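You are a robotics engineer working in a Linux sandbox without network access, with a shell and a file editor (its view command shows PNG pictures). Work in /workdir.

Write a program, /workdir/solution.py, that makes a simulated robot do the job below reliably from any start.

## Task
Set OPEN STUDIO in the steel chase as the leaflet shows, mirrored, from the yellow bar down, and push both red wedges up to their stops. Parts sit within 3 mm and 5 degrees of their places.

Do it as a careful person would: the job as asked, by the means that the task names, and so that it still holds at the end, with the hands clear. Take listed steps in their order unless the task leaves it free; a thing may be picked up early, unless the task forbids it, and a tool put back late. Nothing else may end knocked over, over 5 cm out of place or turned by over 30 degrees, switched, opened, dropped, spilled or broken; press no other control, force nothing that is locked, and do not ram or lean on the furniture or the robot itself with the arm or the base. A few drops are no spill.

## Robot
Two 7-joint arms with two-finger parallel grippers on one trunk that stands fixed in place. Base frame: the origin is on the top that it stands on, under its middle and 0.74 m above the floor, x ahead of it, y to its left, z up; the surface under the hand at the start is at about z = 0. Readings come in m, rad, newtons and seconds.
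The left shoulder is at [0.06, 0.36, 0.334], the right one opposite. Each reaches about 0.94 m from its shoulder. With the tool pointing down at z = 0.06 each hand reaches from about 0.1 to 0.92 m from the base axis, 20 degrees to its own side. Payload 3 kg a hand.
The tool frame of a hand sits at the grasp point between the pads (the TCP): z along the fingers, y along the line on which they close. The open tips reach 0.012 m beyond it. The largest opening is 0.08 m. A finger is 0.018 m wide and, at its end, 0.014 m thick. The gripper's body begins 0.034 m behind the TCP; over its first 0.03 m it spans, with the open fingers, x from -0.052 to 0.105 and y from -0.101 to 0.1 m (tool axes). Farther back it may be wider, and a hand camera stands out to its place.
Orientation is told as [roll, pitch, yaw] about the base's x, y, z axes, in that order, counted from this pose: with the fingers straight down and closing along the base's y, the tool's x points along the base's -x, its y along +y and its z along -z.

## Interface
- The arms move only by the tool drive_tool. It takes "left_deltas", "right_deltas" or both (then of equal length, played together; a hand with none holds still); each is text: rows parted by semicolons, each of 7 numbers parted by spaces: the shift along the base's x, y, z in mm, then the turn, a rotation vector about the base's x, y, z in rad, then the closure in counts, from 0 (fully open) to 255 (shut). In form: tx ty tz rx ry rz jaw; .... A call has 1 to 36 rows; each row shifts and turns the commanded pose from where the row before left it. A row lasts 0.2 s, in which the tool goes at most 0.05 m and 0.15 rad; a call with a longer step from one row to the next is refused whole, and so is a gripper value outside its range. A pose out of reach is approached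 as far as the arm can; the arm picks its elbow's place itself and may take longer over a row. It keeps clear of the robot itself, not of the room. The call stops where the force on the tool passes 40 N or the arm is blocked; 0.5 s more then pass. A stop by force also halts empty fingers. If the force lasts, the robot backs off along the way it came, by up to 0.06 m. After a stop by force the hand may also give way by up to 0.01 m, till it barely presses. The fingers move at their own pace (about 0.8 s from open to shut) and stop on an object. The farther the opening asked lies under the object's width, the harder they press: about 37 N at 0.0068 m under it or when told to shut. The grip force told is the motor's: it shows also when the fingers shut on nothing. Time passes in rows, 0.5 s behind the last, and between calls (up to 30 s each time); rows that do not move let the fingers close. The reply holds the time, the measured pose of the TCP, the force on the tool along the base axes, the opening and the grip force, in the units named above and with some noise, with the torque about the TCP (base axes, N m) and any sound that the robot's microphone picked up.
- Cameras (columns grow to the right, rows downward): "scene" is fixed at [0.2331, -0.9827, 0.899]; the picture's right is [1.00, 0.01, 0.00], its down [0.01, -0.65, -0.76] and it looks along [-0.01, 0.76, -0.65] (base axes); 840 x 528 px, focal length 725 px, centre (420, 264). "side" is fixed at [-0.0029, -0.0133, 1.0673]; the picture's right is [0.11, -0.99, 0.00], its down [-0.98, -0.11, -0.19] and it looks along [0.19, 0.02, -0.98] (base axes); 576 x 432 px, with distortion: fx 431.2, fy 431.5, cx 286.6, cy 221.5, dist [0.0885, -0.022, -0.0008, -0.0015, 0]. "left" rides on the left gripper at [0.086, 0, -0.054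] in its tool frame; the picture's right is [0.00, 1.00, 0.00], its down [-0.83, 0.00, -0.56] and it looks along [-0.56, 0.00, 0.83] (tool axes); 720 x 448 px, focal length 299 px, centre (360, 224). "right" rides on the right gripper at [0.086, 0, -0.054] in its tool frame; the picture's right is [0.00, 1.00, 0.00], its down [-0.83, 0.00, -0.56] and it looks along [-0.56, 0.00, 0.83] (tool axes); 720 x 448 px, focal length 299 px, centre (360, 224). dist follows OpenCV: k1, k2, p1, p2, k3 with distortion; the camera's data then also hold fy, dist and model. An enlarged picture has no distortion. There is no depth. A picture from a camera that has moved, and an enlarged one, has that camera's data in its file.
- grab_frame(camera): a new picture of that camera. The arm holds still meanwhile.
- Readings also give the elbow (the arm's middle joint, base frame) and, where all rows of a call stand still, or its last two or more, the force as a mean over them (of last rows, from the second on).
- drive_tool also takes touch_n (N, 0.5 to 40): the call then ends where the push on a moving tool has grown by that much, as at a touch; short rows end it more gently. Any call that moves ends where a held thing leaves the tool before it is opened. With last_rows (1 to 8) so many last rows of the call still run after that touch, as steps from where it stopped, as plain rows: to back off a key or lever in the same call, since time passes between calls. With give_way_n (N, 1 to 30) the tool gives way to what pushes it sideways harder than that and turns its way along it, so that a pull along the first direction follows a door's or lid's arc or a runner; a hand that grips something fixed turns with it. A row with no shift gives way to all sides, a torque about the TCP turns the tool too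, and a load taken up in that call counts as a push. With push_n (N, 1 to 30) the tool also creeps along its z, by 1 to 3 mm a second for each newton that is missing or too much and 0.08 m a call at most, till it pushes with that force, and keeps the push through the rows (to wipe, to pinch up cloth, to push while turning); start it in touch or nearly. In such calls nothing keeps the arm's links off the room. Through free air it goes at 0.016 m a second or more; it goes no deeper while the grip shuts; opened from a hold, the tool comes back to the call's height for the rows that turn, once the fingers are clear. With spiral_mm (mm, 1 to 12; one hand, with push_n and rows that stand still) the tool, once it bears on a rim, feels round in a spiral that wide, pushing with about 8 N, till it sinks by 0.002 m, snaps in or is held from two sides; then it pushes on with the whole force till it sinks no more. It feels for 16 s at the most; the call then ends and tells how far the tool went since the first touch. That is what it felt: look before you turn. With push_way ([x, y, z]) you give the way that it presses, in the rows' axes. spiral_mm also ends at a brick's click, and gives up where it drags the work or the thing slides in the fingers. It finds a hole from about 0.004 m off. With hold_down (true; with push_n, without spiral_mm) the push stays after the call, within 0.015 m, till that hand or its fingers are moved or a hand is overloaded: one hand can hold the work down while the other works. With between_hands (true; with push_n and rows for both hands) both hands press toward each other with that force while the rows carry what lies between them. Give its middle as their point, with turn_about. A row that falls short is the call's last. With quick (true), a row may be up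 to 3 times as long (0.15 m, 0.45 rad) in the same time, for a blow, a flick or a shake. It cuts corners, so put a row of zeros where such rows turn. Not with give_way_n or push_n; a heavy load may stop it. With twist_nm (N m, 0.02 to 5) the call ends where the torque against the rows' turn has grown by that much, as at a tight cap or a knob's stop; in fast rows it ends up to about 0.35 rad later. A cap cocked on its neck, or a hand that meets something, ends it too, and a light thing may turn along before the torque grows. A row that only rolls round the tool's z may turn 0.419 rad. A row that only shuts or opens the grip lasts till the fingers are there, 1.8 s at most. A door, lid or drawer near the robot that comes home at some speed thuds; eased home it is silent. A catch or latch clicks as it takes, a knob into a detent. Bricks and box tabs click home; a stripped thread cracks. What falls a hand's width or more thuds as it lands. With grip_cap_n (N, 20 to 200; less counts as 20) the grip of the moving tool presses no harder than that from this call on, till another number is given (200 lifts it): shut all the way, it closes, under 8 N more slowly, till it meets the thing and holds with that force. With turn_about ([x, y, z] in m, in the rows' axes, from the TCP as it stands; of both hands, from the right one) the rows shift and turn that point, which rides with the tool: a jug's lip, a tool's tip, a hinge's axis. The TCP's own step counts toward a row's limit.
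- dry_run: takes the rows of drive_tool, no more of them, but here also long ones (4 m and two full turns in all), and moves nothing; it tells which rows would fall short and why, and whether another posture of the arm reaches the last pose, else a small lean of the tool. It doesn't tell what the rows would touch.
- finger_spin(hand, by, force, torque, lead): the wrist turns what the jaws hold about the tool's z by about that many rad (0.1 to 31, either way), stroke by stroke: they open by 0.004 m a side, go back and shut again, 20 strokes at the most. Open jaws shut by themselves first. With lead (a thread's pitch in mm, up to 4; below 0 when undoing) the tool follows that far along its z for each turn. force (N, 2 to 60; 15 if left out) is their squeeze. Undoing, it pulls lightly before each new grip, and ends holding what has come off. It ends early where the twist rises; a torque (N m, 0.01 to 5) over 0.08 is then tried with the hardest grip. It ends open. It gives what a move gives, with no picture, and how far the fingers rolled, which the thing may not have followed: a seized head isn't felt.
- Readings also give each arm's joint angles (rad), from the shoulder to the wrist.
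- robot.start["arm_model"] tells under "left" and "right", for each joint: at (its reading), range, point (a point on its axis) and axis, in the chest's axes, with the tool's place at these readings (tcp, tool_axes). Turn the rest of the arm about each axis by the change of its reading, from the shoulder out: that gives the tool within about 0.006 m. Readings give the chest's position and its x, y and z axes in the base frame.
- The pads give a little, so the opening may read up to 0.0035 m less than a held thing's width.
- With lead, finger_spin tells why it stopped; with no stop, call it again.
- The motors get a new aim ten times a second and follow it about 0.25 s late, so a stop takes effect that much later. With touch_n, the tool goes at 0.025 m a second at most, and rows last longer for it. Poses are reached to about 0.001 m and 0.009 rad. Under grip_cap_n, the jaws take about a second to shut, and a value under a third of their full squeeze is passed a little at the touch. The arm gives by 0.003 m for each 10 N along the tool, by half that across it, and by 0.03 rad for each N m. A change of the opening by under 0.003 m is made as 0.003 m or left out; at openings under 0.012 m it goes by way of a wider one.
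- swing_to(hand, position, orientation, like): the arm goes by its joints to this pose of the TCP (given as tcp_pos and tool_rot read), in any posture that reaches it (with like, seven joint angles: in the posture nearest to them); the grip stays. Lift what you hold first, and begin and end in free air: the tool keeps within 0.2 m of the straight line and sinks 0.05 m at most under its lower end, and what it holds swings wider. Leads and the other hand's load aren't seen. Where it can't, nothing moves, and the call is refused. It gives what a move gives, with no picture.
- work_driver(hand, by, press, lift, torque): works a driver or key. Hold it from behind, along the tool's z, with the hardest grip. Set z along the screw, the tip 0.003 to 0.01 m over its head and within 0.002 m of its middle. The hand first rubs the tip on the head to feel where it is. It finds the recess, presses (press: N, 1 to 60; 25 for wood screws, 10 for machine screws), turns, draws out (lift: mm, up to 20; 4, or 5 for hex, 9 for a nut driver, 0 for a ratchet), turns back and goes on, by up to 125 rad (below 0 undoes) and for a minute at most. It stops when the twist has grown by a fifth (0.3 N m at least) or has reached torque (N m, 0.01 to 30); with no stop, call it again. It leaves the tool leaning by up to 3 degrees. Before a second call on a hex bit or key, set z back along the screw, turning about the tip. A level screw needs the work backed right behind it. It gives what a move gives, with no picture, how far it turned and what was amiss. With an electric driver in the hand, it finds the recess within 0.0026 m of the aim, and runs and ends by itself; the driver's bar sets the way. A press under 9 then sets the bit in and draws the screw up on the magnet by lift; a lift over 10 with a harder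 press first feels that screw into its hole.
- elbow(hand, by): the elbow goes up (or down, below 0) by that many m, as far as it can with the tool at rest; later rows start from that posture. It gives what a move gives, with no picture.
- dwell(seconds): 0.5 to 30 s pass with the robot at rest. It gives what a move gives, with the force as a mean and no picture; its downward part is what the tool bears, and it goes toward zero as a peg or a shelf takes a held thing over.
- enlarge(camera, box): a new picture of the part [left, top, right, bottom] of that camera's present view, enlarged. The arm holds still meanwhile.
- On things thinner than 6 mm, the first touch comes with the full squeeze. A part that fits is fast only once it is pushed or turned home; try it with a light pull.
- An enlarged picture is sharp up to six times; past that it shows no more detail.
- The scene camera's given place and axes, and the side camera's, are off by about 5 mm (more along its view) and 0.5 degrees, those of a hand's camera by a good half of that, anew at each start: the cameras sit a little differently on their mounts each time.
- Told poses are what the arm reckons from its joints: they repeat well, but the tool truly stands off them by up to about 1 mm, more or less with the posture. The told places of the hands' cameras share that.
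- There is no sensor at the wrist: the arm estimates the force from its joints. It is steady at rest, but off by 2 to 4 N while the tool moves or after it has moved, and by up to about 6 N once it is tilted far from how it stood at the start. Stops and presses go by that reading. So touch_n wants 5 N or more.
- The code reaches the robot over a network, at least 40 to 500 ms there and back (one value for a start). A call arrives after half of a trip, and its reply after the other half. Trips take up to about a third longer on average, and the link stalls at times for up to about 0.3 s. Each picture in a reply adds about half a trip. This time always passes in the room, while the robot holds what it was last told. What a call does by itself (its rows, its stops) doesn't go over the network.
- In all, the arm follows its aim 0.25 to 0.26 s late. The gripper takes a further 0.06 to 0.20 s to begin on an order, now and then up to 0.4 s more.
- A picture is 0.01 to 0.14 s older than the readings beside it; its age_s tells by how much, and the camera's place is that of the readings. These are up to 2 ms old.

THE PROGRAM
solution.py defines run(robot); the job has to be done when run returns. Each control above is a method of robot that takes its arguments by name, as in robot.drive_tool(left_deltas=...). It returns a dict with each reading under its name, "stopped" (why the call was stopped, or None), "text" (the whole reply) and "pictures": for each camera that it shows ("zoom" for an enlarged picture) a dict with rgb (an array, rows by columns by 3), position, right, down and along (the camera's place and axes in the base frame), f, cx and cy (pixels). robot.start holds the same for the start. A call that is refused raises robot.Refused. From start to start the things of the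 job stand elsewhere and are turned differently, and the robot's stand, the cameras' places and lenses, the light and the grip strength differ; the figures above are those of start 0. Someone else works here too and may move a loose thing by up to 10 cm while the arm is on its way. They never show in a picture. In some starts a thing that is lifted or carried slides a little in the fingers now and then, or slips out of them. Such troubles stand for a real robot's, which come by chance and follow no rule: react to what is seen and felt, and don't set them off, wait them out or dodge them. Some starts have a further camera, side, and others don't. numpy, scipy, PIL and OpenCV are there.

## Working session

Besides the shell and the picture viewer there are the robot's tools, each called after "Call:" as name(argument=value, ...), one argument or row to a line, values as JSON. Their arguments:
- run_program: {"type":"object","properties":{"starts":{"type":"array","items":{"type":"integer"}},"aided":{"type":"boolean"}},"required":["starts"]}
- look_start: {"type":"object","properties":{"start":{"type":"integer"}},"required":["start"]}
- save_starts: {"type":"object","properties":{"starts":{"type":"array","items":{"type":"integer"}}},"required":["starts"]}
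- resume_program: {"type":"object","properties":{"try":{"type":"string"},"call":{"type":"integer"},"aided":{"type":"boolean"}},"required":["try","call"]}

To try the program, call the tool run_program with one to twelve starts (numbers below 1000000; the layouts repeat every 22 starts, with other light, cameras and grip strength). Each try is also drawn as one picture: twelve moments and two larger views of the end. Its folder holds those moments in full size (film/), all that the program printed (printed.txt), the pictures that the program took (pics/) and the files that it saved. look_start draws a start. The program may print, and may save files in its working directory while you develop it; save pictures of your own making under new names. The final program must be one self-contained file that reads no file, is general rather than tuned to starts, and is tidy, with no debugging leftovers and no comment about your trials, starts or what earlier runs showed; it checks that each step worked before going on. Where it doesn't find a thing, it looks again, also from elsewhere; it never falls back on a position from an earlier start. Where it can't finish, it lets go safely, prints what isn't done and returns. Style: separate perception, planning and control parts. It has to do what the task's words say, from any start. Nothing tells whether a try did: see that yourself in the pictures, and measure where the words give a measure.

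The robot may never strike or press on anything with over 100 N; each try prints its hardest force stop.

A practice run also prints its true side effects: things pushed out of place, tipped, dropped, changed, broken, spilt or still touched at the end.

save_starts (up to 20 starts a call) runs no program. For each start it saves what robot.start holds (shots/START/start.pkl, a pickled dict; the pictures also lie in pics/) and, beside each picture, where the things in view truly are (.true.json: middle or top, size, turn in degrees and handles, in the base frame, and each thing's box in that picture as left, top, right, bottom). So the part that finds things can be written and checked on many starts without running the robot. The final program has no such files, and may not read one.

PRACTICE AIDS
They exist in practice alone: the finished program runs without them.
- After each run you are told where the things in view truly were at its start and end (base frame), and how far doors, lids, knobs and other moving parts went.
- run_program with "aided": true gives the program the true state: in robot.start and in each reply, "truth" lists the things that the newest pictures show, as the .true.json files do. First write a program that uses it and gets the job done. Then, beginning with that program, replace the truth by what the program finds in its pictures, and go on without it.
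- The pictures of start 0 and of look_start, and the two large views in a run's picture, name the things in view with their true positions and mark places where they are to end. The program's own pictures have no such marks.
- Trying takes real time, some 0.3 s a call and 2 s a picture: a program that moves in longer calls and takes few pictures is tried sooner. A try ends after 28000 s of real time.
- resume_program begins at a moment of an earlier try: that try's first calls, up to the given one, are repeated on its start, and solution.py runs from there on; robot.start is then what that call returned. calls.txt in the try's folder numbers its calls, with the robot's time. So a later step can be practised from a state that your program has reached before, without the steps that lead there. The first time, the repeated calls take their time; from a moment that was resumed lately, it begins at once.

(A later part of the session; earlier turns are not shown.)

```bash
cd /workdir; cat src/i_job.py
```

```text
# =====================================================================================
# The job: look, choose the next step from what is known, do it and look again.
# =====================================================================================

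CLEAR_OF_FINGERS = (0.155, 0, 0.845, 0.69)
SNUG, TOLERABLE = np.array([1.0 * MM, 0.8 * MM, 2.5 * DEG]), np.array([2.2 * MM, 2.5 * MM, 4.5 * DEG])
MOST_STEPS, MOST_SURVEYS, MOST_PUSHES = 130, 4, 4


class Stuck(Exception):
    """There is no way to go on."""


def overhead(x, y, z, yaw, pitch):
    """The pose of a hand that has its camera at a place."""
    rotation = rot(Z, yaw) @ rot(Y, pitch) @ DOWN
    return pose((x, y, z) - rotation @ CAMERA_MOUNT[:3, 3], rotation)


@dataclass(eq=False)
class Load:
    """A part in a hand, with its pose in the tool's frame."""
    side: str
    part: Thing
    width: float


class Compositor:
    def __init__(self, robot):
        self.hands, self.slots = Hands(robot), forme()
        self.bench = self.load = self.unclear = None
        self.failures, self.pushes, self.surveys, self.checked = [], dict.fromkeys(self.slots, 0), 0, False

    @property
    def planner(self):
        return Planner(self.bench, self.hands.joints(), self.failures)

    # Getting about

    def swing(self, side, tool, goal):
        """Bring a hand to a pose and posture on a way that is clear."""
        joints, obstacles = self.hands.joints(), self.bench.obstacles()
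        arm, opening = Arm(side, joints[side], joints[other(side)]), self.hands.opening(side)
        load = self.load.part if self.load and self.load.side == side else None
        if abs(goal - arm.joints) @ EFFORT < 0.1 and apart(self.hands.tool(side), tool)[0] < 0.1 \
                and arm.passes(np.linspace(arm.joints, goal, 12), obstacles, opening, load):
            return self.hands.drive(side, (tool, FAST))
        refusal = OutOfReach(f"there is no clear way for the {side} hand")
        for route in arm.routes(goal, obstacles, opening, load):
            try:
                for via in route[:-1]:
                    self.hands.swing(side, arm.tools(via)[0], via)
                return self.hands.swing(side, tool, goal)
            except OutOfReach as trouble:
                refusal = trouble
                if abs(self.hands.joints()[side] - arm.joints).max() > 0.05:
                    break
        raise refusal

    def park(self, side):
        if abs(self.hands.joints()[side] - PARKED).max() > 0.2:
            self.swing(side, link_frames(side, PARKED)[-1, 0], PARKED)

    def travel(self, stop, alone=True):
        if alone:
            self.park(other(stop.side))
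        with self.noting_failure(stop):
            self.swing(stop.side, stop.hover, stop.joints)

    @contextlib.contextmanager
    def noting_failure(self, stop):
        try:
            yield
        except Trouble:
            self.failures.append(stop)
            raise

    @contextlib.contextmanager
    def visiting(self, stop):
        """Bring the hand near its stop, and back out to hover whatever happens there."""
        near, hover = retreat(stop.tool, stop.way)
        try:
            with self.noting_failure(stop):
                self.hands.drive(stop.side, (hover, FAST), (near, FAST))
                yield
        finally:
            here = self.hands.tool(stop.side)
            depth = np.clip((near[:3, 3] - here[:3, 3]) @ stop.way, 0, SIDESTEP)
            if here[2, 3] < hover[2, 3] - 5 * MM:
                out = shifted(here, depth * stop.way)
                self.hands.drive(stop.side, (shifted(here, min(depth, 10 * MM) * stop.way), 5 * MM), (out, FAST / 2),
                                 (shifted(out, (hover[2, 3] - out[2, 3]) * Z), FAST))

    # Looking

    def scan(self):
        """Views of the whole bench, from both hands side by side."""
        views = []
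        for number in range(4):
            x, pitch = ((0.42, 0.64), (0.29, 0.40))[number % 2]
            self.hands.drive_both({side: overhead(x, y - 0.13 * number, 0.46, 0, pitch) for side, y in zip(SIDES, (0.5, -0.02))})
            views += [self.hands.view(side, CLEAR_OF_FINGERS) for side in SIDES]
        return views

    def calibrate(self, views):
        """Look at the chase from two sides with each hand, to learn how the cameras sit on their mounts."""
        views = list(views)
        for side, sign in zip(SIDES, (1, -1)):
            for aside, yaw, pitch in ((0.1, -1.5, 0.1), (-0.03, 1.3, 0.3)):
                tool = overhead(*self.bench.chase.middle[:2] + (0, sign * aside), 0.26, sign * yaw, pitch)
                stop = cheapest([self.planner.stop(side, tool, None, self.bench.obstacles())])
                if stop:
                    self.travel(stop)
                    views.append(self.hands.view(side, CLEAR_OF_FINGERS))
        self.bench = Bench(find_chase(views), views)

    def survey(self):
        """Find everything; later, find what is missing."""
        self.surveys += 1
        if self.surveys > MOST_SURVEYS:
            raise Stuck("not everything was found")
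        for side in SIDES:
            if self.bench:
                self.park(side)
            self.hands.grip(side, WIDE_OPEN)
        views = self.scan()
        if self.bench and self.bench.parts:
            self.bench.revise(views)
        elif chase := find_chase(views):
            self.bench = Bench(chase, views)
            self.calibrate(views)
        if self.bench:
            self.bench.discover(views, ALL_KINDS)

    def looks(self, target, azimuths, zenith, distance, part=(0, 0, 1, 1)):
        """Views of a point from some sides."""
        views = []
        for azimuth in azimuths:
            if stop := self.planner.outlook(target, azimuth, zenith, distance):
                self.travel(stop)
                self.hands.grip(stop.side, WIDE_OPEN)
                views.append(self.hands.view(stop.side, part))
        return views

    def look_around(self):
        """After a trouble, see anew what lies near the place of it."""
        views = self.looks(np.append(self.unclear[:2], SLAB_TOP), (70 * DEG, -70 * DEG), 25 * DEG, 0.27)
        self.unclear = None
        if views:
            self.bench.revise(views)

    def inspect(self, part):
        """Read a sort from two sides, since its face may not point up."""
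        axis = part.pose[:3, 1] if abs(part.pose[2, 1]) < 0.7 else part.pose[:3, 0]
        views = self.looks(part.middle, heading(axis) + np.array([90, -90]) * DEG, 42 * DEG, 0.17, (0.2, 0.2, 0.8, 0.8))
        if views:
            self.bench.refit(views, part, part.doubts)
        part.doubts, part.inspected = (), True

    def check_chase(self, view, screens=(), latest=None, shifts=(0,)):
        """Measure the chase and the parts in it; the latest of them may lie at any of some shifts."""
        if not self.bench.follow_chase([view], screens):
            raise Trouble("the chase isn't where it was")
        for part in filter(None, map(self.bench.seated, self.slots)):
            if not self.bench.follow([view], part, screens, shifts if part is latest else (0,)):
                raise Trouble(f"the {part.kind.name} in the chase isn't where it was")

    def check_load(self, view):
        side = self.load.side
        if not self.hands.holds(side, self.load.width):
            raise Trouble(f"the {self.load.part.kind.name} has slipped")
        part = find_in_hand(view, self.hands.tool(side), self.load.part)
        if not part:
            raise Trouble(f"the {self.load.part.kind.name} doesn't show in the hand")
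        self.load.part = part
        return Thing(part.kind, self.hands.tool(side) @ part.pose)

    # Handling

    def pick(self, move):
        part, grasp, side = move.part, move.grasp, move.pick.side
        self.unclear = part.middle
        self.travel(move.pick)
        self.hands.grip(side, WIDE_OPEN)
        kind, before = part.kind, part.pose
        reading = self.bench.refit([self.hands.view(side)], part)
        if not reading:
            raise Trouble(f"the {kind.name} isn't where it was")
        if kind.glyph and part.pose[2, 2] > 0.7 and not part.inspected and min(reading.legibility, reading.edges) < 0.6:
            part.doubts = ALL_KINDS
        stop, opening = replace(move.pick, tool=part.pose @ grasp["aim"]), grasp["width"] + grasp["slack"]
        if part.doubts or not np.less(apart(before, part.pose), (12 * MM, 10 * DEG)).all() \
                or self.bench.obstacles(part).hand_room(stop.tool[None], opening)[0] < 0.7 * MM:
            self.unclear = None
            return False
        self.hands.grip(side, opening)
        with self.visiting(stop):
            self.hands.drive(side, (shifted(stop.tool, 8 * MM * stop.way), EASY), (stop.tool, GENTLE), touch=TOUCH)
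            self.hands.grip(side, 0)
            if not self.hands.holds(side, grasp["width"]):
                self.hands.grip(side, max(opening, self.hands.opening(side) + PICK_SLACK))
                raise Trouble(f"the {kind.name} wasn't gripped as planned")
            hold = part.pose @ grasp["aim"] @ inverse(grasp["hold"])
            self.bench.parts.remove(part)
            self.load = Load(side, Thing(kind, shifted(inverse(self.hands.tool(side)) @ hold, 0)), grasp["width"])
        return True

    def lower(self, stop, slide=None):
        """Set the load down at a stop, slide it to a further pose of the tool, and let go of it."""
        side = stop.side
        with self.visiting(stop):
            try:
                self.hands.drive(side, (shifted(stop.tool, 27 * MM * stop.way), EASY), (stop.tool, GENTLE), touch=TOUCH)
            except Blocked:
                if apart(self.hands.tool(side), stop.tool)[0] > 4 * MM or not self.hands.holds(side, self.load.width):
                    raise
            if slide is not None:
                with contextlib.suppress(Blocked):
                    self.hands.drive(side, (slide, MM), touch=TOUCH)
            part = Thing(self.load.part.kind, self.hands.tool(side) @ self.load.part.pose)
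            self.hands.grip(side, self.load.width + RELEASE_SLACK)
            part.pose = levelled(part.pose)
            ground = CHASE_FLOOR if self.bench.in_chase(part) else Terrain([self.bench.slab]).under(part.middle[None, None])[0, 0]
            part.pose = shifted(part.pose, (ground - part.corners[:, 2].min()) * Z)
            self.bench.parts.append(part)
            self.load = None
        return part

    def set_in(self, stop, slot):
        """Carry the load to the chase and set it into its slot."""
        side, self.unclear = stop.side, self.bench.chase.middle
        self.travel(stop)
        view = self.hands.view(side)
        held = self.check_load(view)
        self.check_chase(view, [held])
        obstacles = self.bench.obstacles()
        places = self.planner.slot_places(slot, obstacles)
        if not places:
            raise Trouble(f"there is no room for the {slot.kind.name}")
        tools = np.array([shifted(aligned(slot.kind, place, held.pose), 0.3 * MM * Z) @ inverse(self.load.part.pose) for place in places])
        if obstacles.hand_room(tools, self.load.width + RELEASE_SLACK).min() < 0.3 * MM or apart(tools[0], stop.tool)[1] > 25 * DEG:
            raise Trouble(f"the {slot.kind.name} sits badly in the hand")
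        part = self.lower(replace(stop, tool=tools[0]), None if slot.slide is None else tools[1])
        self.pushes[slot] = 0
        self.check_chase(self.hands.view(side), latest=part)

    def lay_down(self, stop):
        """Carry the load to an open place and lay it there."""
        place, self.unclear = stop.tool @ self.load.part.pose, stop.tool[:3, 3]
        self.travel(stop)
        with contextlib.suppress(Trouble):
            self.check_load(self.hands.view(stop.side))
        tool = place @ inverse(self.load.part.pose)
        if self.bench.obstacles().hand_room(tool[None], self.load.width + RELEASE_SLACK)[0] < 0.5 * MM:
            raise Trouble(f"the {self.load.part.kind.name} sits badly in the hand")
        part = self.lower(replace(stop, tool=shifted(tool, 0.3 * MM * Z)))
        if not self.bench.refit([self.hands.view(stop.side)], part):
            raise Trouble(f"the {part.kind.name} isn't where it was laid")

    def hand_over(self, move):
        """Pass the load to the other hand."""
        giver, taker, grasp = move.put.side, move.relay.pick.side, move.relay.grasp
        self.travel(move.put)
        held = self.check_load(self.hands.view(giver))
        self.hands.grip(taker, grasp["width"] + 2 * PICK_SLACK)
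        self.travel(move.relay.pick, alone=False)
        tool = held.pose @ grasp["hold"]
        with self.visiting(replace(move.relay.pick, tool=tool)):
            self.hands.drive(taker, (tool, GENTLE), touch=TOUCH)
            self.hands.grip(taker, 0)
            if not self.hands.holds(taker, grasp["width"]):
                self.hands.grip(taker, WIDE_OPEN)
                raise Trouble(f"the {taker} hand didn't get the {held.kind.name}")
            self.load = Load(taker, Thing(held.kind, inverse(self.hands.tool(taker)) @ held.pose), grasp["width"])
            self.hands.grip(giver, WIDE_OPEN)
            self.hands.drive(giver, (self.hands.tool(giver) @ pose(-HOVER * Z), FAST / 2))

    def fetch(self, parts, slot):
        """Bring one of some parts a move nearer to its slot, or out of the chase if there is none."""
        move = cheapest(self.planner.fetching(part, slot) for part in parts)
        if not move:
            raise Stuck(f"there is no way to take the {parts[0].kind.name}")
        if self.pick(move):
            if move.relay:
                self.hand_over(move)
            elif move.slot:
                self.set_in(move.put, slot)
            else:
                self.lay_down(move.put)
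        self.unclear = None

    def put_aside(self):
        """Lay down what a hand still holds after a handover or a trouble."""
        load, unclear = self.load, self.unclear
        stop = self.planner.laying_load(load.side, load.part, load.width, self.hands.tool(load.side)[:3, 3])
        if not stop:
            raise Stuck(f"there is no place for the {load.part.kind.name}")
        self.lay_down(stop)
        self.unclear = unclear

    def push(self, part, slot, axis):
        """Push a part home along an axis of the chase."""
        self.pushes[slot] += 1
        way, goal = self.bench.chase.pose[:3, axis], aligned(part.kind, self.bench.chase.pose @ slot.home, part.pose)
        plan = self.planner.push(part, goal, way)
        if plan:
            stop, stroke = plan
            self.unclear, end = part.middle, shifted(stop.tool, stroke)
            self.hands.grip(stop.side, 0)
            self.travel(stop)
            with self.visiting(stop):
                self.hands.drive(stop.side, (shifted(stop.tool, 8 * MM * Z), EASY), (stop.tool, GENTLE), touch=TOUCH)
                with contextlib.suppress(Blocked):
                    self.hands.drive(stop.side, (shifted(end, -3 * MM * way), EASY), (end, MM), touch=TOUCH + 2)
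                self.hands.drive(stop.side, (shifted(self.hands.tool(stop.side), -PUSH_GAP * way), EASY))
            run = (goal[:3, 3] - part.middle) @ way
            part.pose = pose(part.middle + run * way, goal[:3, :3])
            self.check_chase(self.hands.view(stop.side), latest=part, shifts=[-back * way for back in np.arange(0, run + 2 * MM, 2.5 * MM)])
            self.unclear = None

    # Deciding

    def shortfall(self, slot, part, tolerance):
        """The axis of the chase along which a seated part still has to be pushed, or None."""
        x, y, _, _, _, angle = self.bench.offset(part, slot)
        if slot.kind is WEDGE:
            return 0 if -x > tolerance[1] else None
        if -y > tolerance[1] or abs(angle) > tolerance[2]:
            return 1
        return 0 if slot.slide is not None and -x > tolerance[0] else None

    def fill(self, slot):
        seated = [self.bench.seated(slot) for slot in self.slots]
        loose = [part for part in self.bench.parts if part not in seated]
        strays = [part for part in loose if self.bench.in_chase(part)]
        parts = [part for part in strays or loose if part.kind is slot.kind]
        if parts:
            self.fetch(parts, slot)
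        elif strays:
            self.fetch(strays, None)
        else:
            self.survey()

    def step(self):
        """Do the next thing that needs doing; False when nothing is left."""
        if self.load and not self.hands.holds(self.load.side, self.load.width):
            self.bench.lost.append(self.load.part.kind)
            self.unclear, self.load = self.hands.tool(self.load.side)[:3, 3], None
        if not self.bench:
            self.survey()
        elif self.load:
            self.put_aside()
        elif self.unclear is not None:
            self.look_around()
        elif doubtful := [part for part in self.bench.parts if part.doubts]:
            self.inspect(doubtful[0])
        else:
            seated = [self.bench.seated(slot) for slot in self.slots]
            for number, (slot, part) in enumerate(zip(self.slots, seated)):
                if not part:
                    self.checked = False
                    self.fill(slot)
                    return True
                fresh = self.pushes[slot] < 2 and not any(seated[number + 1:])
                axis = self.shortfall(slot, part, SNUG if fresh else TOLERABLE)
                if axis is not None and self.pushes[slot] < MOST_PUSHES:
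                    self.checked = False
                    self.push(part, slot, axis)
                    return True
            if self.checked:
                return False
            self.unclear, self.checked = self.bench.chase.middle, True
        return True

    def work(self):
        for _ in range(MOST_STEPS):
            try:
                if not self.step():
                    return
            except Trouble as trouble:
                print(f"Trouble: {trouble}; trying again.")
        raise Stuck("too many steps went wrong")

    def finish(self):
        """Let go safely, take the hands clear and tell what isn't done."""
        with contextlib.suppress(Trouble, Stuck):
            if self.load and self.hands.holds(self.load.side, self.load.width):
                self.put_aside()
        for side in SIDES if self.bench else ():
            with contextlib.suppress(Trouble):
                self.park(side)
        undone = [slot.kind.name for slot in self.slots
                  if not self.bench or not (part := self.bench.seated(slot)) or self.shortfall(slot, part, TOLERABLE) is not None]
        print(f"Not in place: {', '.join(undone)}." if undone else "OPEN STUDIO is set and both wedges are at their stops.")


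def run(robot):
    compositor = Compositor(robot)
    try:
        compositor.work()
    except Stuck as reason:
        print(f"Giving up: {reason}.")
    compositor.finish()
```

```bash
cd /workdir; cat build.py dev/tail.py dev/ed.py dev/replay.py dev/data.py dev/t_plan0.py dev/calls.py; ls runs; ls runs/015* | head -30
```

```text
"""python3 build.py [final | dev [NAME=VALUE ...] | resume RUN CALL]"""
import glob,sys,pickle
src='\n\n'.join(open(f).read().strip('\n')+'\n' for f in sorted(glob.glob('/workdir/src/*.py')))
if sys.argv[1:2]!=['final']:
    blob=None
    if sys.argv[1:2]==['resume']:
        R=pickle.load(open(glob.glob(f'/workdir/runs/{sys.argv[2]}*/rec.pkl')[0],'rb'))
        s=[s for s in R['snap'] if s.get('step') and s['call']<=int(sys.argv[3])][-1]; blob=pickle.dumps(s); print('resume at call',s['call'])
    src+=open('/workdir/dev/tail.py').read()+f'\n_RESUME = {blob!r}\n'+''.join(a+'\n' for a in sys.argv[2:] if '=' in a)
open('/workdir/solution.py','w').write(src)
compile(src,'solution.py','exec'); print(len(src.splitlines()),'lines')


# ---------------- development only: trace and record ----------------
import pickle as _pickle, time as _time, traceback as _tb
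_LOG, _REC, _SNAP = [], [], []
_KINDS = {k.name: k for k in ALL_KINDS}
def _f(v, k=1000, n=1): return '[' + ' '.join(f'{x*k:.{n}f}' for x in np.ravel(v)) + ']'
def _say(*a): _LOG.append(f'{_now[0]:6.0f} c{len(_REC):<4d}' + ' '.join(map(str, a)))
_now = [0]
class _Rec:
    def __init__(self, robot): self.r, self.start, self.Refused = robot, robot.start, robot.Refused
    def __getattr__(self, name):
        def call(**kw):
            try: out = getattr(self.r, name)(**kw)
            except self.r.Refused as e:
                _REC.append((name, kw, str(e))); _say('REFUSED', name, str(e)[:200]); raise
            keep = {k: v for k, v in out.items() if k != 'truth'}
            if keep.get('pictures'):
                keep['pictures'] = {c: {**p, 'rgb': cv2.imencode('.png', p['rgb'])[1]} for c, p in keep['pictures'].items()}
            _REC.append((name, kw, keep)); _now[0] = out.get('time', _now[0])
            if out.get('stopped'): _say('   STOP', name, out['stopped'])
            return out
        return call
def _wrap(cls, name, before=None, after=None):
    old = getattr(cls, name)
    def new(self, *a, **k):
        if before: before(self, *a, **k)
        out = old(self, *a, **k)
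        if after: after(self, out, *a, **k)
        return out
    setattr(cls, name, new)
def _offs(c):
    return ' '.join(f"{s.kind.name[:2]}{_f(c.bench.offset(p, s)[[0, 1]])}{c.bench.offset(p, s)[5]/DEG:.1f}" for s in c.slots if (p := c.bench.seated(s)))
def _snap(c):
    b = c.bench
    if b: _SNAP.append(dict(call=len(_REC), chase=b.chase.pose, slab=b.slab.pose, leaflets=[l.pose for l in b.leaflets], lost=[k.name for k in b.lost],
        parts=[(p.kind.name, p.pose, ([k.name for k in p.doubts], p.inspected)) for p in b.parts], cams={s: (m.error, m.grey, m.table) for s, m in c.hands.cameras.items()},
        load=c.load and (c.load.side, c.load.part.kind.name, c.load.part.pose, c.load.width), state={k: v for k, v in c.hands.state.items() if k not in ('pictures', 'truth')},
        jaws=dict(c.hands.jaws), unclear=c.unclear))
_C = []
_wrap(Hands, 'view', before=lambda h, *a, **k: _snap(_C[0]))
_wrap(Compositor, 'step', before=lambda c: (_snap(c), _SNAP and _SNAP[-1].update(step=True), _flush(False)))
_wrap(Compositor, 'survey', after=lambda c, o: _say('SURVEY', c.bench and ' '.join(p.kind.name[:3] + '?' * bool(p.doubts) for p in c.bench.parts), *[_f(difference(np.eye(4), m.error)) for m in c.hands.cameras.values()]))
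_wrap(Compositor, 'inspect', before=lambda c, p: _say('inspect', p.kind.name, _f(p.middle, n=0), _f(p.pose[:3, 2], 1)), after=lambda c, o, p: _say('   ->', p.kind.name, _f(p.middle, n=0), _f(p.pose[:3, 2], 1), p in c.bench.parts))
_wrap(Compositor, 'look_around', after=lambda c, o: _say('LOOKED lost:', [k.name for k in c.bench.lost], _offs(c) if c.checked else ''))
_wrap(Compositor, 'pick', before=lambda c, m: _say('PICK', m.part.kind.name, _f(m.part.middle, n=0), m.pick.side, 'set' if m.slot else 'relay' if m.relay else 'lay', f"cost {m.cost:.1f} tilt {tilt(m.pick.tool)/DEG:.0f}/{tilt(m.put.tool)/DEG:.0f} w{m.grasp['width']*1000:.0f}", _f(m.grasp['hold'][:3, 3])),
      after=lambda c, o, m: _say('   picked' if o else '   REPLAN', f'{c.hands.opening(m.pick.side)*1000:.1f}'))
_wrap(Compositor, 'push', before=lambda c, p, s, a: _say('  push', p.kind.name[:3], 'xy'[a], _f(c.bench.offset(p, s)[:2]), f'{c.bench.offset(p, s)[5]/DEG:.1f}'),
      after=lambda c, o, p, s, a: _say('     ->', _f(c.bench.offset(p, s)[:2]), f'{c.bench.offset(p, s)[5]/DEG:.1f}', 'chase', _f(c.bench.chase.middle)))
_wrap(Bench, 'refit', after=lambda b, o, v, p, k=(): _say('   refit', p.kind.name[:3], o and f'e{o.edges:.2f} f{o.fill:.2f} l{o.legibility:.2f} lean {lean(p.pose)/DEG:.0f}', _f(p.middle - _was[0])), before=lambda b, v, p, k=(): _was.__setitem__(0, p.middle))
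_was = [0]
_old_fih = find_in_hand
def find_in_hand(view, tool, load):
    out = _old_fih(view, tool, load)
    _say('   in hand', out and (_f(difference(load.pose, out.pose)[:3]) + _f(difference(load.pose, out.pose)[3:], 1 / DEG) + f' {agreement([view.within(tool)], out):.2f}'))
    return out
_old_print = print
def print(*a):
    _say('##', *a); _old_print(f'{_now[0]:.0f}s', *[str(x)[:150] for x in a])
def _flush(all=True):
    open('trace.txt', 'w').write('\n'.join(_LOG) + '\n')
    if all: _pickle.dump(dict(rec=_REC, snap=_SNAP, start=_START[0]), open('rec.pkl', 'wb'))
_START = []
def restore(c, s):
    b = c.bench = Bench.__new__(Bench)
    b.chase, b.slab, b.leaflets = Thing(CHASE, s['chase']), Thing(SLAB, s['slab']), [Thing(LEAFLET, l) for l in s['leaflets']]
    b.parts, b.lost = [Thing(_KINDS[k], p, [_KINDS[x] for x in d[0]], d[1]) for k, p, d in s['parts']], [_KINDS[k] for k in s['lost']]
    for side, (e, g, t) in s['cams'].items(): c.hands.cameras[side] = Camera(e, g, t)
    c.load = s['load'] and Load(s['load'][0], Thing(_KINDS[s['load'][1]], s['load'][2]), s['load'][3])
    c.hands.state, c.hands.jaws, c.unclear = s['state'], dict(s['jaws']), s['unclear']
_old_init = Compositor.__init__
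def _init(c, robot):
    _old_init(c, robot); _C[:] = [c]
    if _RESUME:
        s = _pickle.loads(_RESUME); restore(c, s); c.surveys = 1
        if not robot.start.get('pictures') or 'left' not in robot.start['pictures']: robot.start = {**robot.start, 'pictures': {k: {'rgb': np.zeros((448, 720, 3), np.uint8)} for k in SIDES}}
Compositor.__init__ = _init
_old_run = run
def run(robot):
    _START.append({k: v for k, v in robot.start.items() if k != 'truth'})
    try: _old_run(_Rec(robot))
    except Exception:
        _say(_tb.format_exc()); _old_print(_tb.format_exc()[-900:])
    finally:
        if _C and _C[0].bench: _snap(_C[0]); _say('END', _offs(_C[0]), 'chase', _f(_C[0].bench.chase.middle))
        _flush()
def edit(path,*pairs):
    p='/workdir/'+(path if '/' in path else 'src/'+path); s=open(p).read()
    for a,b in pairs:
        assert s.count(a)==1,(path,a,s.count(a))
        s=s.replace(a,b)
    open(p,'w').write(s)
def between(path,start,end,new):
    """replace from the text start up to (not including) the text end"""
    p='/workdir/'+(path if '/' in path else 'src/'+path); s=open(p).read()
    assert s.count(start)==1,(path,start,s.count(start))
    i=s.index(start); j=s.index(end,i+1) if end else len(s)
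    open(p,'w').write(s[:i]+new+s[j:])
import sys; sys.path.insert(0,'/workdir/dev')
from data import *
import types
KINDS={k.name:k for k in ALL_KINDS}
def load(run):
    R=pickle.load(open(glob.glob(f'/workdir/runs/{run}/rec.pkl')[0],'rb'))
    for n,kw,o in R['rec']:
        if isinstance(o,dict) and o.get('pictures'):
            for p in o['pictures'].values(): p['rgb']=cv2.imdecode(p['rgb'],1)
    return R
def at(R,call,after=False):
    """compositor as it was just before (or, after=True, at the next snapshot after) the call of this index"""
    s=[s for s in R['snap'] if s['call']>call][0] if after else ([s for s in R['snap'] if s['call']<=call] or R['snap'][:1])[-1]
    c=Compositor(types.SimpleNamespace(start=R['start'])); b=c.bench=Bench.__new__(Bench)
    b.chase,b.slab,b.leaflets=Thing(CHASE,s['chase']),Thing(SLAB,s['slab']),[Thing(LEAFLET,l) for l in s['leaflets']]
    b.parts,b.lost=[Thing(KINDS[k],p,[KINDS[x] for x in d[0]],d[1]) for k,p,d in s['parts']],[KINDS[k] for k in s['lost']]
    for side,(e,g,t) in s['cams'].items(): c.hands.cameras[side]=Camera(e,g,t)
    c.load=s['load'] and Load(s['load'][0],Thing(KINDS[s['load'][1]],s['load'][2]),s['load'][3])
    c.hands.state,c.hands.jaws,c.unclear=s['state'],dict(s['jaws']),s['unclear']
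    return c
def pics(R): return [i for i,(n,kw,o) in enumerate(R['rec']) if n=='enlarge']
def view(R,i,c):
    n,kw,o=R['rec'][i]; side=kw['camera']; h=Hands(types.SimpleNamespace(start=R['start']))
    h.state=next((x[2] for x in R['rec'][i::-1] if isinstance(x[2],dict) and 'time' in x[2] and f'{side}_tcp_pos' in x[2]),R['start'])
    v=View(o['pictures']['zoom'],c.hands.cameras[side],h.tool(side)[:3,3],h.opening(side)); v.rgb=o['pictures']['zoom']['rgb']; v.side=side
    return v
def overlay(R,i,k=1.0):
    c=at(R,i,True); v=view(R,i,c); T=c.bench.parts+[c.bench.chase]; c0=at(R,i)
    if c0.load: T.append(Thing(c0.load.part.kind,v.tool@(c.load or c0.load).part.pose))
    im=draw(v,T,k,screens=T); cv2.putText(im,str(i),(4,18),0,0.6,(0,0,255),2); return im
if __name__=='__main__':
    R=load(sys.argv[1]); P=pics(R)
    sel=[max(p for p in P if p<=int(a)) for a in sys.argv[2:]]
    if sel: mont([overlay(R,i,1.0 if len(sel)>1 else 2) for i in sel],'/workdir/pics/a.png',2 if len(sel)>1 else 1)
    else: print(P)
import sys,pickle,glob,json,time; sys.path.insert(0,'/workdir/dev'); sys.path.insert(0,'/workdir')
from mod import *
from mont import mont
np.set_printoptions(precision=2,suppress=True,linewidth=200)
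def truth(s):
    th={}
    for f in glob.glob(f'/workdir/shots/{s}/pics/*.true.json'):
        for t in json.load(open(f))['things']: th[(t['name'],tuple(t['centre']))]=t
    return list(th.values())
def kind_of(name):
    return SORTS[name[7].upper()] if name.startswith('letter') else {'spa':SPACER,'reg':REGLET,'quo':WEDGE,'ste':STICK}[name[:3]]
def load_survey(n):
    L=pickle.load(open(f'/workdir/runs/0{"09" if n<11 else "10"}_start{n}/log.pkl','rb'))
    cams={'left':Camera(),'right':Camera()}; out={'survey':[],'chase':[]}
    for l in L:
        if l['tag'] in out:
            v=View(l['pic'],cams[l['hand']]); v.rgb=l['pic']['rgb']; v.hand=l['hand']; out[l['tag']].append(v)
    return cams,out['survey'],out['chase']
def rgb_of(v): return np.clip(np.exp(v.shades)-12,0,255).astype(np.uint8)
def draw(v,things,k=2,screens=(),crop=None,size=None):
    im=cv2.resize(getattr(v,'rgb',rgb_of(v))[...,::-1],None,fx=k,fy=k,interpolation=cv2.INTER_CUBIC)
    for t in things:
        ch=visible_edges(v,t,[o for o in screens if o is not t])
        for p,l in zip(v.project(apply(t.pose,t.kind.edges.points[ch])),t.kind.edges.looks[ch]):
            cv2.circle(im,tuple(int(round((q+.5)*k-.5)) for q in p),1,(255,255,0) if l else (0,255,0),-1)
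    if crop is not None:
        c=(v.project(crop)+.5)*k; r=size*v.focal/np.linalg.norm(crop-v.eye)*k
        M=np.array([[130/r,0,130-c[0]*130/r],[0,130/r,130-c[1]*130/r]]); im=cv2.warpAffine(im,M,(260,260),flags=cv2.INTER_AREA)
    return im
def calibrated(n):
    cams,S,C=load_survey(n); R=pickle.load(open('/workdir/dev/cal.pkl','rb'))[n]
    for k in cams: cams[k].error=R['err'][k]
    return cams,S,C,Thing(CHASE,R['chase']),Thing(SLAB,R['slab'])
import sys; sys.path.insert(0,'/workdir/dev')
from t_show import *
def world(n):
    S,b0=bench_of(n); b=Bench.__new__(Bench); b.__dict__.update(b0.__dict__); b.parts=found(n); b.lost=[]
    for t in truth(n):
        f=min(b.parts,key=lambda f:math.dist(f.middle,t['centre'])); k=kind_of(t['name'])
        if f.kind is not k: f.kind=k; f.pose=Terrain([b.slab]).lower(k,f.pose[None])[0]
    return b
def play(n,verbose=False):
    b=world(n); joints={s:PARKED.copy() for s in SIDES}; out=[]; slots=forme(); T0=time.time(); worst=0
    def go(stop,load=None,without=None,other_joints=PARKED):
        if other_joints is PARKED and abs(joints[other(stop.side)]-PARKED).max()>0.2:
            r=next(Arm(other(stop.side),joints[other(stop.side)],joints[stop.side]).routes(PARKED,b.obstacles(),WIDE_OPEN,None),None)
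            if r is None: out.append('NOPARK')
            joints[other(stop.side)]=PARKED.copy()
        r=next(Arm(stop.side,joints[stop.side],other_joints).routes(stop.joints,b.obstacles(without),0.05 if load else WIDE_OPEN,load),None)
        joints[stop.side]=stop.joints
        return '!NOROUTE' if r is None else '' if len(r)==1 else f'v{len(r)-1}'
    for slot in slots:
        for k in range(6):
            P=Planner(b,joints,[]); t0=time.time()
            cands=[p for p in b.parts if p.kind is slot.kind and not b.in_chase(p)]
            m=cheapest(P.fetching(p,slot) for p in sorted(cands,key=lambda p:flips_needed(p.kind,p.pose))[:1])
            if not m: out.append(f'{slot.kind.name[:3]}:!NONE'); b.parts.remove(cands[0]) if cands else 0; b.parts.append(Thing(slot.kind,b.chase.pose@slot.home)); break
            dt=time.time()-t0; worst=max(worst,dt); load=Thing(m.part.kind,inverse(m.grasp['hold']))
            r=go(m.pick)+go(m.put,load,m.part)
            tag=f"{slot.kind.name[:3]}:{'set' if m.slot else 'rel' if m.relay else 'lay'}{m.pick.side[0]}{m.cost:.1f}t{tilt(m.pick.tool)/DEG:.0f}/{tilt(m.put.tool)/DEG:.0f}{r}"
            if verbose: print(tag,f'{dt:.1f}s',(m.grasp['hold'][:3,3]*1000).round(1),m.grasp['width'],m.pick.joints,m.put.joints)
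            if not m.slot or m.cost>3.5 or '!' in r: out.append(tag)
            m.part.pose=m.put.tool@load.pose
            if m.relay:
                load=Thing(m.part.kind,inverse(m.relay.grasp['hold'])); out.append(go(m.relay.pick,other_joints=m.put.joints,without=m.part))
                b.parts.remove(m.part); st=Planner(b,joints,[]).laying_load(m.relay.pick.side,load,m.relay.grasp['width'],m.part.middle); b.parts.append(m.part)
                out.append(go(st,load,m.part)); m.part.pose=st.tool@load.pose
            if m.slot:
                if slot.slide is not None: m.part.pose=aligned(slot.kind,b.chase.pose@slot.slide,m.part.pose)
                off=b.offset(m.part,slot); ax=np.argmin(off[:2])
                if off[ax]<-0.001:
                    t0=time.time(); p=Planner(b,joints,[]).push(m.part,b.chase.pose@slot.home,b.chase.pose[:3,ax])
                    if not p: out.append(f'{slot.kind.name[:3]}:!NOPUSH')
                    else:
                        r=go(p[0]); l=inverse(m.part.pose)@p[0].tool
                        if verbose: print('   push',f'{time.time()-t0:.1f}s',p[0].side,round(p[0].cost,1),(l[:3,3]*1000).round(1),l[:3,1].round(0),r)
                        if '!' in r: out.append('push'+r)
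                m.part.pose=b.chase.pose@slot.home
                break
            m.part.pose=Terrain([b.slab]).lower(m.part.kind,levelled(m.part.pose)[None])[0]
    return f'{n} {time.time()-T0:.0f}s/{worst:.0f} '+' '.join(out)
if __name__=='__main__':
    ns=[int(a) for a in sys.argv[1:]] or range(22)
    if len(ns)==1: print(play(ns[0],True))
    else:
        import multiprocessing as mp
        with mp.Pool(2) as p:
            for r in p.imap(play,ns): print(r,flush=True)
import sys,pickle,glob,numpy as np
R=pickle.load(open(glob.glob(f'/workdir/runs/{sys.argv[1]}/rec.pkl')[0],'rb'))
np.set_printoptions(precision=1,suppress=True,linewidth=200)
def show(i):
    n,kw,o=R['rec'][i]
    if n=='enlarge': print(i,'pic',kw['camera']); return
    side=kw.get('hand') or ('left' if 'left_deltas' in kw else 'right')
    s=f'{i} {n} {side[0]} '
    if n=='drive_tool':
        rows=np.array([[float(x) for x in r.split()] for r in kw[side+'_deltas'].split(';')])
        s+=f"n{len(rows)} d{rows[:,:3].sum(0)} r{np.degrees(rows[:,3:6].sum(0))} j{rows[-1,6]:.0f} {'T' if 'touch_n' in kw else ''}"
    elif n=='swing_to': s+=f"{np.array(kw['position'])*1000} {np.degrees(kw['orientation'])} like {np.round(kw['like'],2).tolist()}"
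    if isinstance(o,dict):
        s+=f" -> {np.array(o[side+'_tcp_pos'])*1000} F{np.array(o[side+'_ft_force'])} w{o[side+'_grip_width']*1000:.1f} {'STOP '+o['stopped'][:18] if o.get('stopped') else ''}"
        if '-j' in sys.argv: s+=' q'+str(np.round(o[side+'_joint angles'],2).tolist())
        if '-t' in sys.argv: s+='\n'+o['text']
    else: s+=' REFUSED '+o[:60]
    print(s)
for a in sys.argv[2:]:
    if a[0]!='-':
        lo,hi=(a.split(':')*2)[:2]
        for i in range(int(lo),int(hi)+1): show(i)
        print()
002_start1
004_start0
005_start0
006_start0
007_start0
008_start0
008_start10
008_start13
008_start18
009_start0
009_start1
009_start10
009_start2
009_start3
009_start4
009_start5
009_start6
009_start7
009_start8
009_start9
010_start11
010_start12
010_start13
010_start14
010_start15
010_start16
010_start17
010_start18
010_start19
010_start20
010_start21
011_start10
011_start13
011_start18
011_start21
011_start4
012_start10
012_start13
012_start18
012_start21
013_start1
014_start0
014_start13
015_start0
015_start13
015_start2
015_start5
runs/015_start0:
calls.txt
film
film.png
pics
printed.txt
rec.pkl
solution.py
trace.txt

runs/015_start13:
calls.txt
film
film.png
pics
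printed.txt
rec.pkl
solution.py
trace.txt

runs/015_start2:
calls.txt
film
film.png
pics
printed.txt
rec.pkl
solution.py
trace.txt
```

```bash
cd /workdir; cut -c1-170 runs/015_start13/trace.txt | head -130
```

```text
    31 c22  SURVEY wed wed T O H L U D N P O S E I foo spa spa reg [2.7 2.3 -0.6 5.5 3.6 4.0] [-1.3 2.1 8.1 -3.3 -0.9 -2.6]
    31 c22  PICK spacing block [273 -93 20] right set cost 1.6 tilt 0/0 w50 [3.6 0.0 -8.7]
    60 c24     refit spa e0.94 f1.00 l0.00 lean 0 [-0.3 -1.3 -0.1]
    68 c29     picked 49.3
    70 c31     in hand [-0.7 -0.2 -0.5][0.0 0.1 0.0] 0.91
    80 c37    push spa y [-0.6 -21.4] 0.1
    91 c45       -> [-0.7 -0.3] -0.1 chase [295.7 59.3 15.7]
    91 c45  PICK O [322 253 23] right set cost 0.7 tilt 0/0 w50 [-0.0 0.0 4.9]
    96 c48     refit O e0.85 f0.93 l0.74 lean 0 [0.2 -2.2 -0.2]
   105 c53     picked 49.3
   107 c55     in hand [-0.1 -1.1 -0.8][0.0 -0.5 -0.2] 0.75
   116 c61    push O y [-0.5 -20.4] -0.2
   128 c69       -> [-0.9 -0.0] -0.1 chase [295.5 59.4 15.7]
   128 c69  PICK P [310 329 23] right set cost 0.9 tilt 0/0 w50 [0.0 0.0 4.9]
   132 c72     refit P e0.88 f0.94 l0.86 lean 0 [0.3 -1.8 -0.1]
   141 c77     picked 49.3
   144 c79     in hand [-0.1 -0.2 -0.8][0.2 0.2 -0.1] 0.83
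   154 c85    push P y [-0.7 -20.7] -0.0
   163 c90     STOP drive_tool stopped in row 10 (right hand): the force on the tool changed by as much as was asked; the commanded pose now lies on the row's line, as fa
   165 c93       -> [-1.8 -0.5] 2.5 chase [295.8 59.1 15.5]
   165 c93    push P y [-1.8 -0.5] 2.5
   174 c100      -> [-2.2 -0.3] 1.4 chase [295.7 59.2 15.7]
   174 c100   push P x [-2.2 -0.3] 1.4
   183 c107      -> [-0.4 -0.5] 0.0 chase [295.7 59.0 15.6]
   183 c107 PICK E [134 127 12] right set cost 0.8 tilt 0/0 w50 [-3.9 0.0 8.4]
   187 c110    refit E e0.86 f0.71 l0.74 lean 0 [1.6 -1.2 -0.2]
   196 c115    picked 49.3
   198 c117    in hand [-0.6 -0.9 -0.4][-0.1 0.3 0.1] 0.80
   207 c123   push E y [-1.5 -21.3] -0.1
   219 c131      -> [-2.6 -0.1] 0.7 chase [295.9 58.9 15.5]
   219 c131   push E x [-2.6 -0.1] 0.7
   228 c138      -> [-0.8 -0.4] -0.0 chase [295.8 58.5 15.6]
   228 c138 PICK N [459 329 23] right set cost 1.1 tilt 0/0 w50 [0.0 0.0 4.9]
   233 c141    refit N e0.85 f0.74 l0.74 lean 0 [-0.2 -2.0 -0.1]
   242 c146    picked 49.3
   245 c148    in hand [-0.5 -0.4 -0.9][-0.1 -0.1 0.0] 0.76
   250 c150    STOP drive_tool stopped in row 17 (right hand): the force on the tool changed by as much as was asked; the commanded pose now lies on the row's line, as fa
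   254 c154   push N y [-1.3 -20.8] -0.0
   265 c162      -> [-1.8 -0.1] 0.8 chase [295.9 58.7 15.7]
   265 c162   push N x [-1.8 -0.1] 0.8
   274 c169      -> [-0.8 -0.2] 0.2 chase [295.9 58.2 15.6]
   274 c169 PICK spacing block [475 -145 17] right set cost 1.2 tilt 18/0 w50 [0.0 0.0 11.8]
   279 c173    refit spa e0.93 f0.61 l0.00 lean 20 [-0.3 -1.2 -0.9]
   287 c178    picked 49.2
   290 c181    in hand [0.0 -0.6 0.0][0.4 -0.3 -0.3] 0.97
   298 c186   push spa y [-0.0 -20.7] -0.5
   310 c194      -> [-0.4 -0.3] -0.0 chase [295.8 58.5 15.4]
   310 c194 PICK reglet [162 -125 18] left set cost 2.0 tilt 8/0 w10 [0.0 0.0 -8.5]
   319 c199    refit reg e0.98 f0.96 l0.00 lean 8 [-0.1 0.4 0.3]
   326 c204    picked 9.2
   329 c206    in hand [-0.0 0.6 0.0][0.1 -0.0 0.2] 0.94
   337 c211   push reg y [-0.3 -20.5] 0.3
   348 c219      -> [0.2 -0.4] -0.1 chase [295.4 61.3 15.6]
   348 c219 PICK S [430 115 23] left set cost 0.7 tilt 0/0 w50 [-0.0 0.0 4.9]
   352 c222    refit S e0.87 f0.61 l0.71 lean 0 [-0.7 -0.3 -0.2]
   360 c227    picked 49.3
   363 c229    in hand [-0.1 0.3 -1.1][0.0 0.1 -0.0] 0.79
   372 c235   push S y [-1.2 -20.7] 0.3
   384 c243      -> [-0.8 0.1] 0.2 chase [295.8 62.2 16.0]
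   384 c243 PICK T [222 246 23] right set cost 1.9 tilt 0/0 w50 [0.0 0.0 4.9]
   394 c248    refit T e0.94 f0.98 l0.87 lean 0 [0.1 -1.9 -0.1]
   403 c253    picked 49.3
   406 c256    in hand [0.8 -0.6 -0.3][0.0 0.2 -0.0] 0.92
   412 c258    STOP drive_tool stopped in row 17 (right hand): the force on the tool changed by as much as was asked; the commanded pose now lies on the row's line, as fa
   416 c262   push T y [-1.0 -20.8] -0.1
   429 c270      -> [-1.0 0.1] 0.0 chase [295.6 58.9 15.7]
   429 c270   push T x [-1.0 0.1] 0.0
   438 c277      -> [-0.3 -0.2] 0.1 chase [295.9 58.9 15.7]
   438 c277 PICK U [425 -29 23] right set cost 0.6 tilt 0/0 w50 [0.0 0.0 4.9]
   442 c280    refit U e0.87 f0.92 l0.75 lean 0 [-0.6 -0.9 -0.1]
   450 c285    picked 49.3
   453 c287    in hand [1.2 -0.4 -1.5][0.1 -0.1 -0.0] 0.80
   463 c292 ## Trouble: the right hand stopped 4 mm and 0 degrees short; trying again.
   472 c298 LOOKED lost: [] 
   472 c298   push U y [-0.4 -20.9] -0.4
   490 c307      -> [-1.0 -0.0] 0.1 chase [296.3 58.8 15.6]
   490 c307 PICK D [442 255 23] right set cost 1.0 tilt 0/0 w50 [0.0 0.0 4.9]
   495 c310    refit D e0.87 f0.56 l0.70 lean 0 [-0.2 -2.3 -0.1]
   503 c315    picked 49.3
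   506 c317    in hand [0.1 -0.3 0.7][-0.0 1.5 0.1] 0.74
   512 c319    STOP drive_tool stopped in row 17 (right hand): the force on the tool changed by as much as was asked; the commanded pose now lies on the row's line, as fa
   517 c323   push D y [-2.2 -20.8] -0.4
   529 c331      -> [-2.2 -0.0] 0.2 chase [296.0 58.5 15.8]
   529 c331   push D x [-2.2 -0.0] 0.2
   538 c338      -> [-0.8 -0.4] -0.2 chase [295.7 58.5 15.3]
   538 c338 PICK I [135 7 12] right set cost 1.5 tilt 0/0 w12 [0.0 -21.4 8.4]
   543 c341    refit I e0.83 f0.89 l0.76 lean 0 [1.6 -1.4 -0.1]
   551 c346    picked 11.3
   557 c349    in hand [-1.3 0.0 5.9][0.1 13.6 0.0] 0.87
   567 c354 ## Trouble: the right hand stopped 4 mm and 1 degrees short; trying again.
   578 c360 LOOKED lost: [] 
   578 c360   push I y [-1.9 -22.5] 0.8
   596 c370      -> [-2.5 -0.2] 0.6 chase [295.9 58.4 15.5]
   596 c370   push I x [-2.5 -0.2] 0.6
   605 c377      -> [-0.8 -0.4] -0.2 chase [296.0 58.6 15.6]
   605 c377 PICK O [306 418 23] right set cost 2.3 tilt 20/20 w50 [0.9 0.0 8.2]
   611 c381    refit O e0.81 f0.91 l0.73 lean 0 [0.9 -2.1 -0.1]
   619 c386    picked 49.3
   622 c388    in hand [-0.3 -0.6 0.2][-0.1 1.5 -0.1] 0.73
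   630 c393   push O y [-1.1 -20.6] 0.6
   642 c401      -> [-0.7 0.0] 0.0 chase [295.9 58.3 15.6]
   642 c401 PICK foot stick [314 -298 19] left set cost 4.0 tilt 0/0 w14 [-7.2 -15.0 8.0]
   650 c405 REFUSED swing_to it found no way there; nothing moved
   650 c405 ## Trouble: a swing of the left arm was refused: it found no way there; nothing moved; trying again.
   663 c412 LOOKED lost: [] 
   663 c412 PICK foot stick [315 -298 19] left set cost 4.4 tilt 0/0 w14 [-7.2 -15.0 8.0]
   671 c416    refit foo e0.86 f0.68 l0.00 lean 0 [-0.1 1.1 -0.1]
   676 c419    STOP drive_tool stopped in row 9 (left hand): the force on the tool changed by as much as was asked; the commanded pose now lies on the row's line, as far 
   678 c420 ## Trouble: the left hand was stopped: stopped in row 9 (left hand): the force on the tool changed by as much as was asked; the commanded pose now lies on the
   690 c427 LOOKED lost: [] 
   690 c427 PICK foot stick [314 -297 18] right lay cost 2.0 tilt 30/30 w27 [-5.9 0.0 12.9]
   695 c429    refit foo e0.97 f0.96 l0.00 lean 1 [-0.0 -0.8 0.6]
   702 c434    picked 26.1
   704 c436    in hand [1.0 0.1 0.1][-0.1 0.4 -0.1] 0.95
   711 c441    refit foo e0.93 f0.92 l0.00 lean 0 [1.2 -0.1 0.0]
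   711 c441 PICK foot stick [361 -398 7] right lay cost 1.4 tilt 30/30 w27 [-5.9 0.0 12.9]
   715 c444    refit foo e0.95 f0.93 l0.00 lean 0 [-0.2 -0.1 0.0]
   723 c449    picked 26.1
   724 c451    in hand [0.7 0.8 -0.0][-0.1 0.2 0.0] 0.96
   729 c453    STOP drive_tool stopped in row 16 (right hand): the force on the tool changed by as much as was asked; the commanded pose now lies on the row's line, as fa
   732 c456    refit foo e0.96 f0.87 l0.00 lean 0 [0.4 -0.2 0.0]
   732 c456 PICK foot stick [360 -419 7] right set cost 4.2 tilt 0/0 w14 [-7.2 -15.0 10.6]
   736 c459    refit foo e0.93 f0.47 l0.00 lean 0 [0.0 -0.7 0.0]
   746 c464    picked 13.6
   746 c464 ## Trouble: there is no clear way for the right hand; trying again.
   747 c466    in hand [1.1 -0.3 -0.5][0.2 -0.1 0.2] 0.95
   755 c471    refit foo e0.88 f0.52 l0.00 lean 0 [0.6 1.1 0.1]
   765 c476 LOOKED lost: [] 
   765 c476 PICK foot stick [381 -398 7] right lay cost 2.3 tilt 30/30 w27 [-5.9 0.0 12.9]
   773 c480    refit foo e0.95 f0.94 l0.00 lean 0 [0.1 0.7 -0.0]
```

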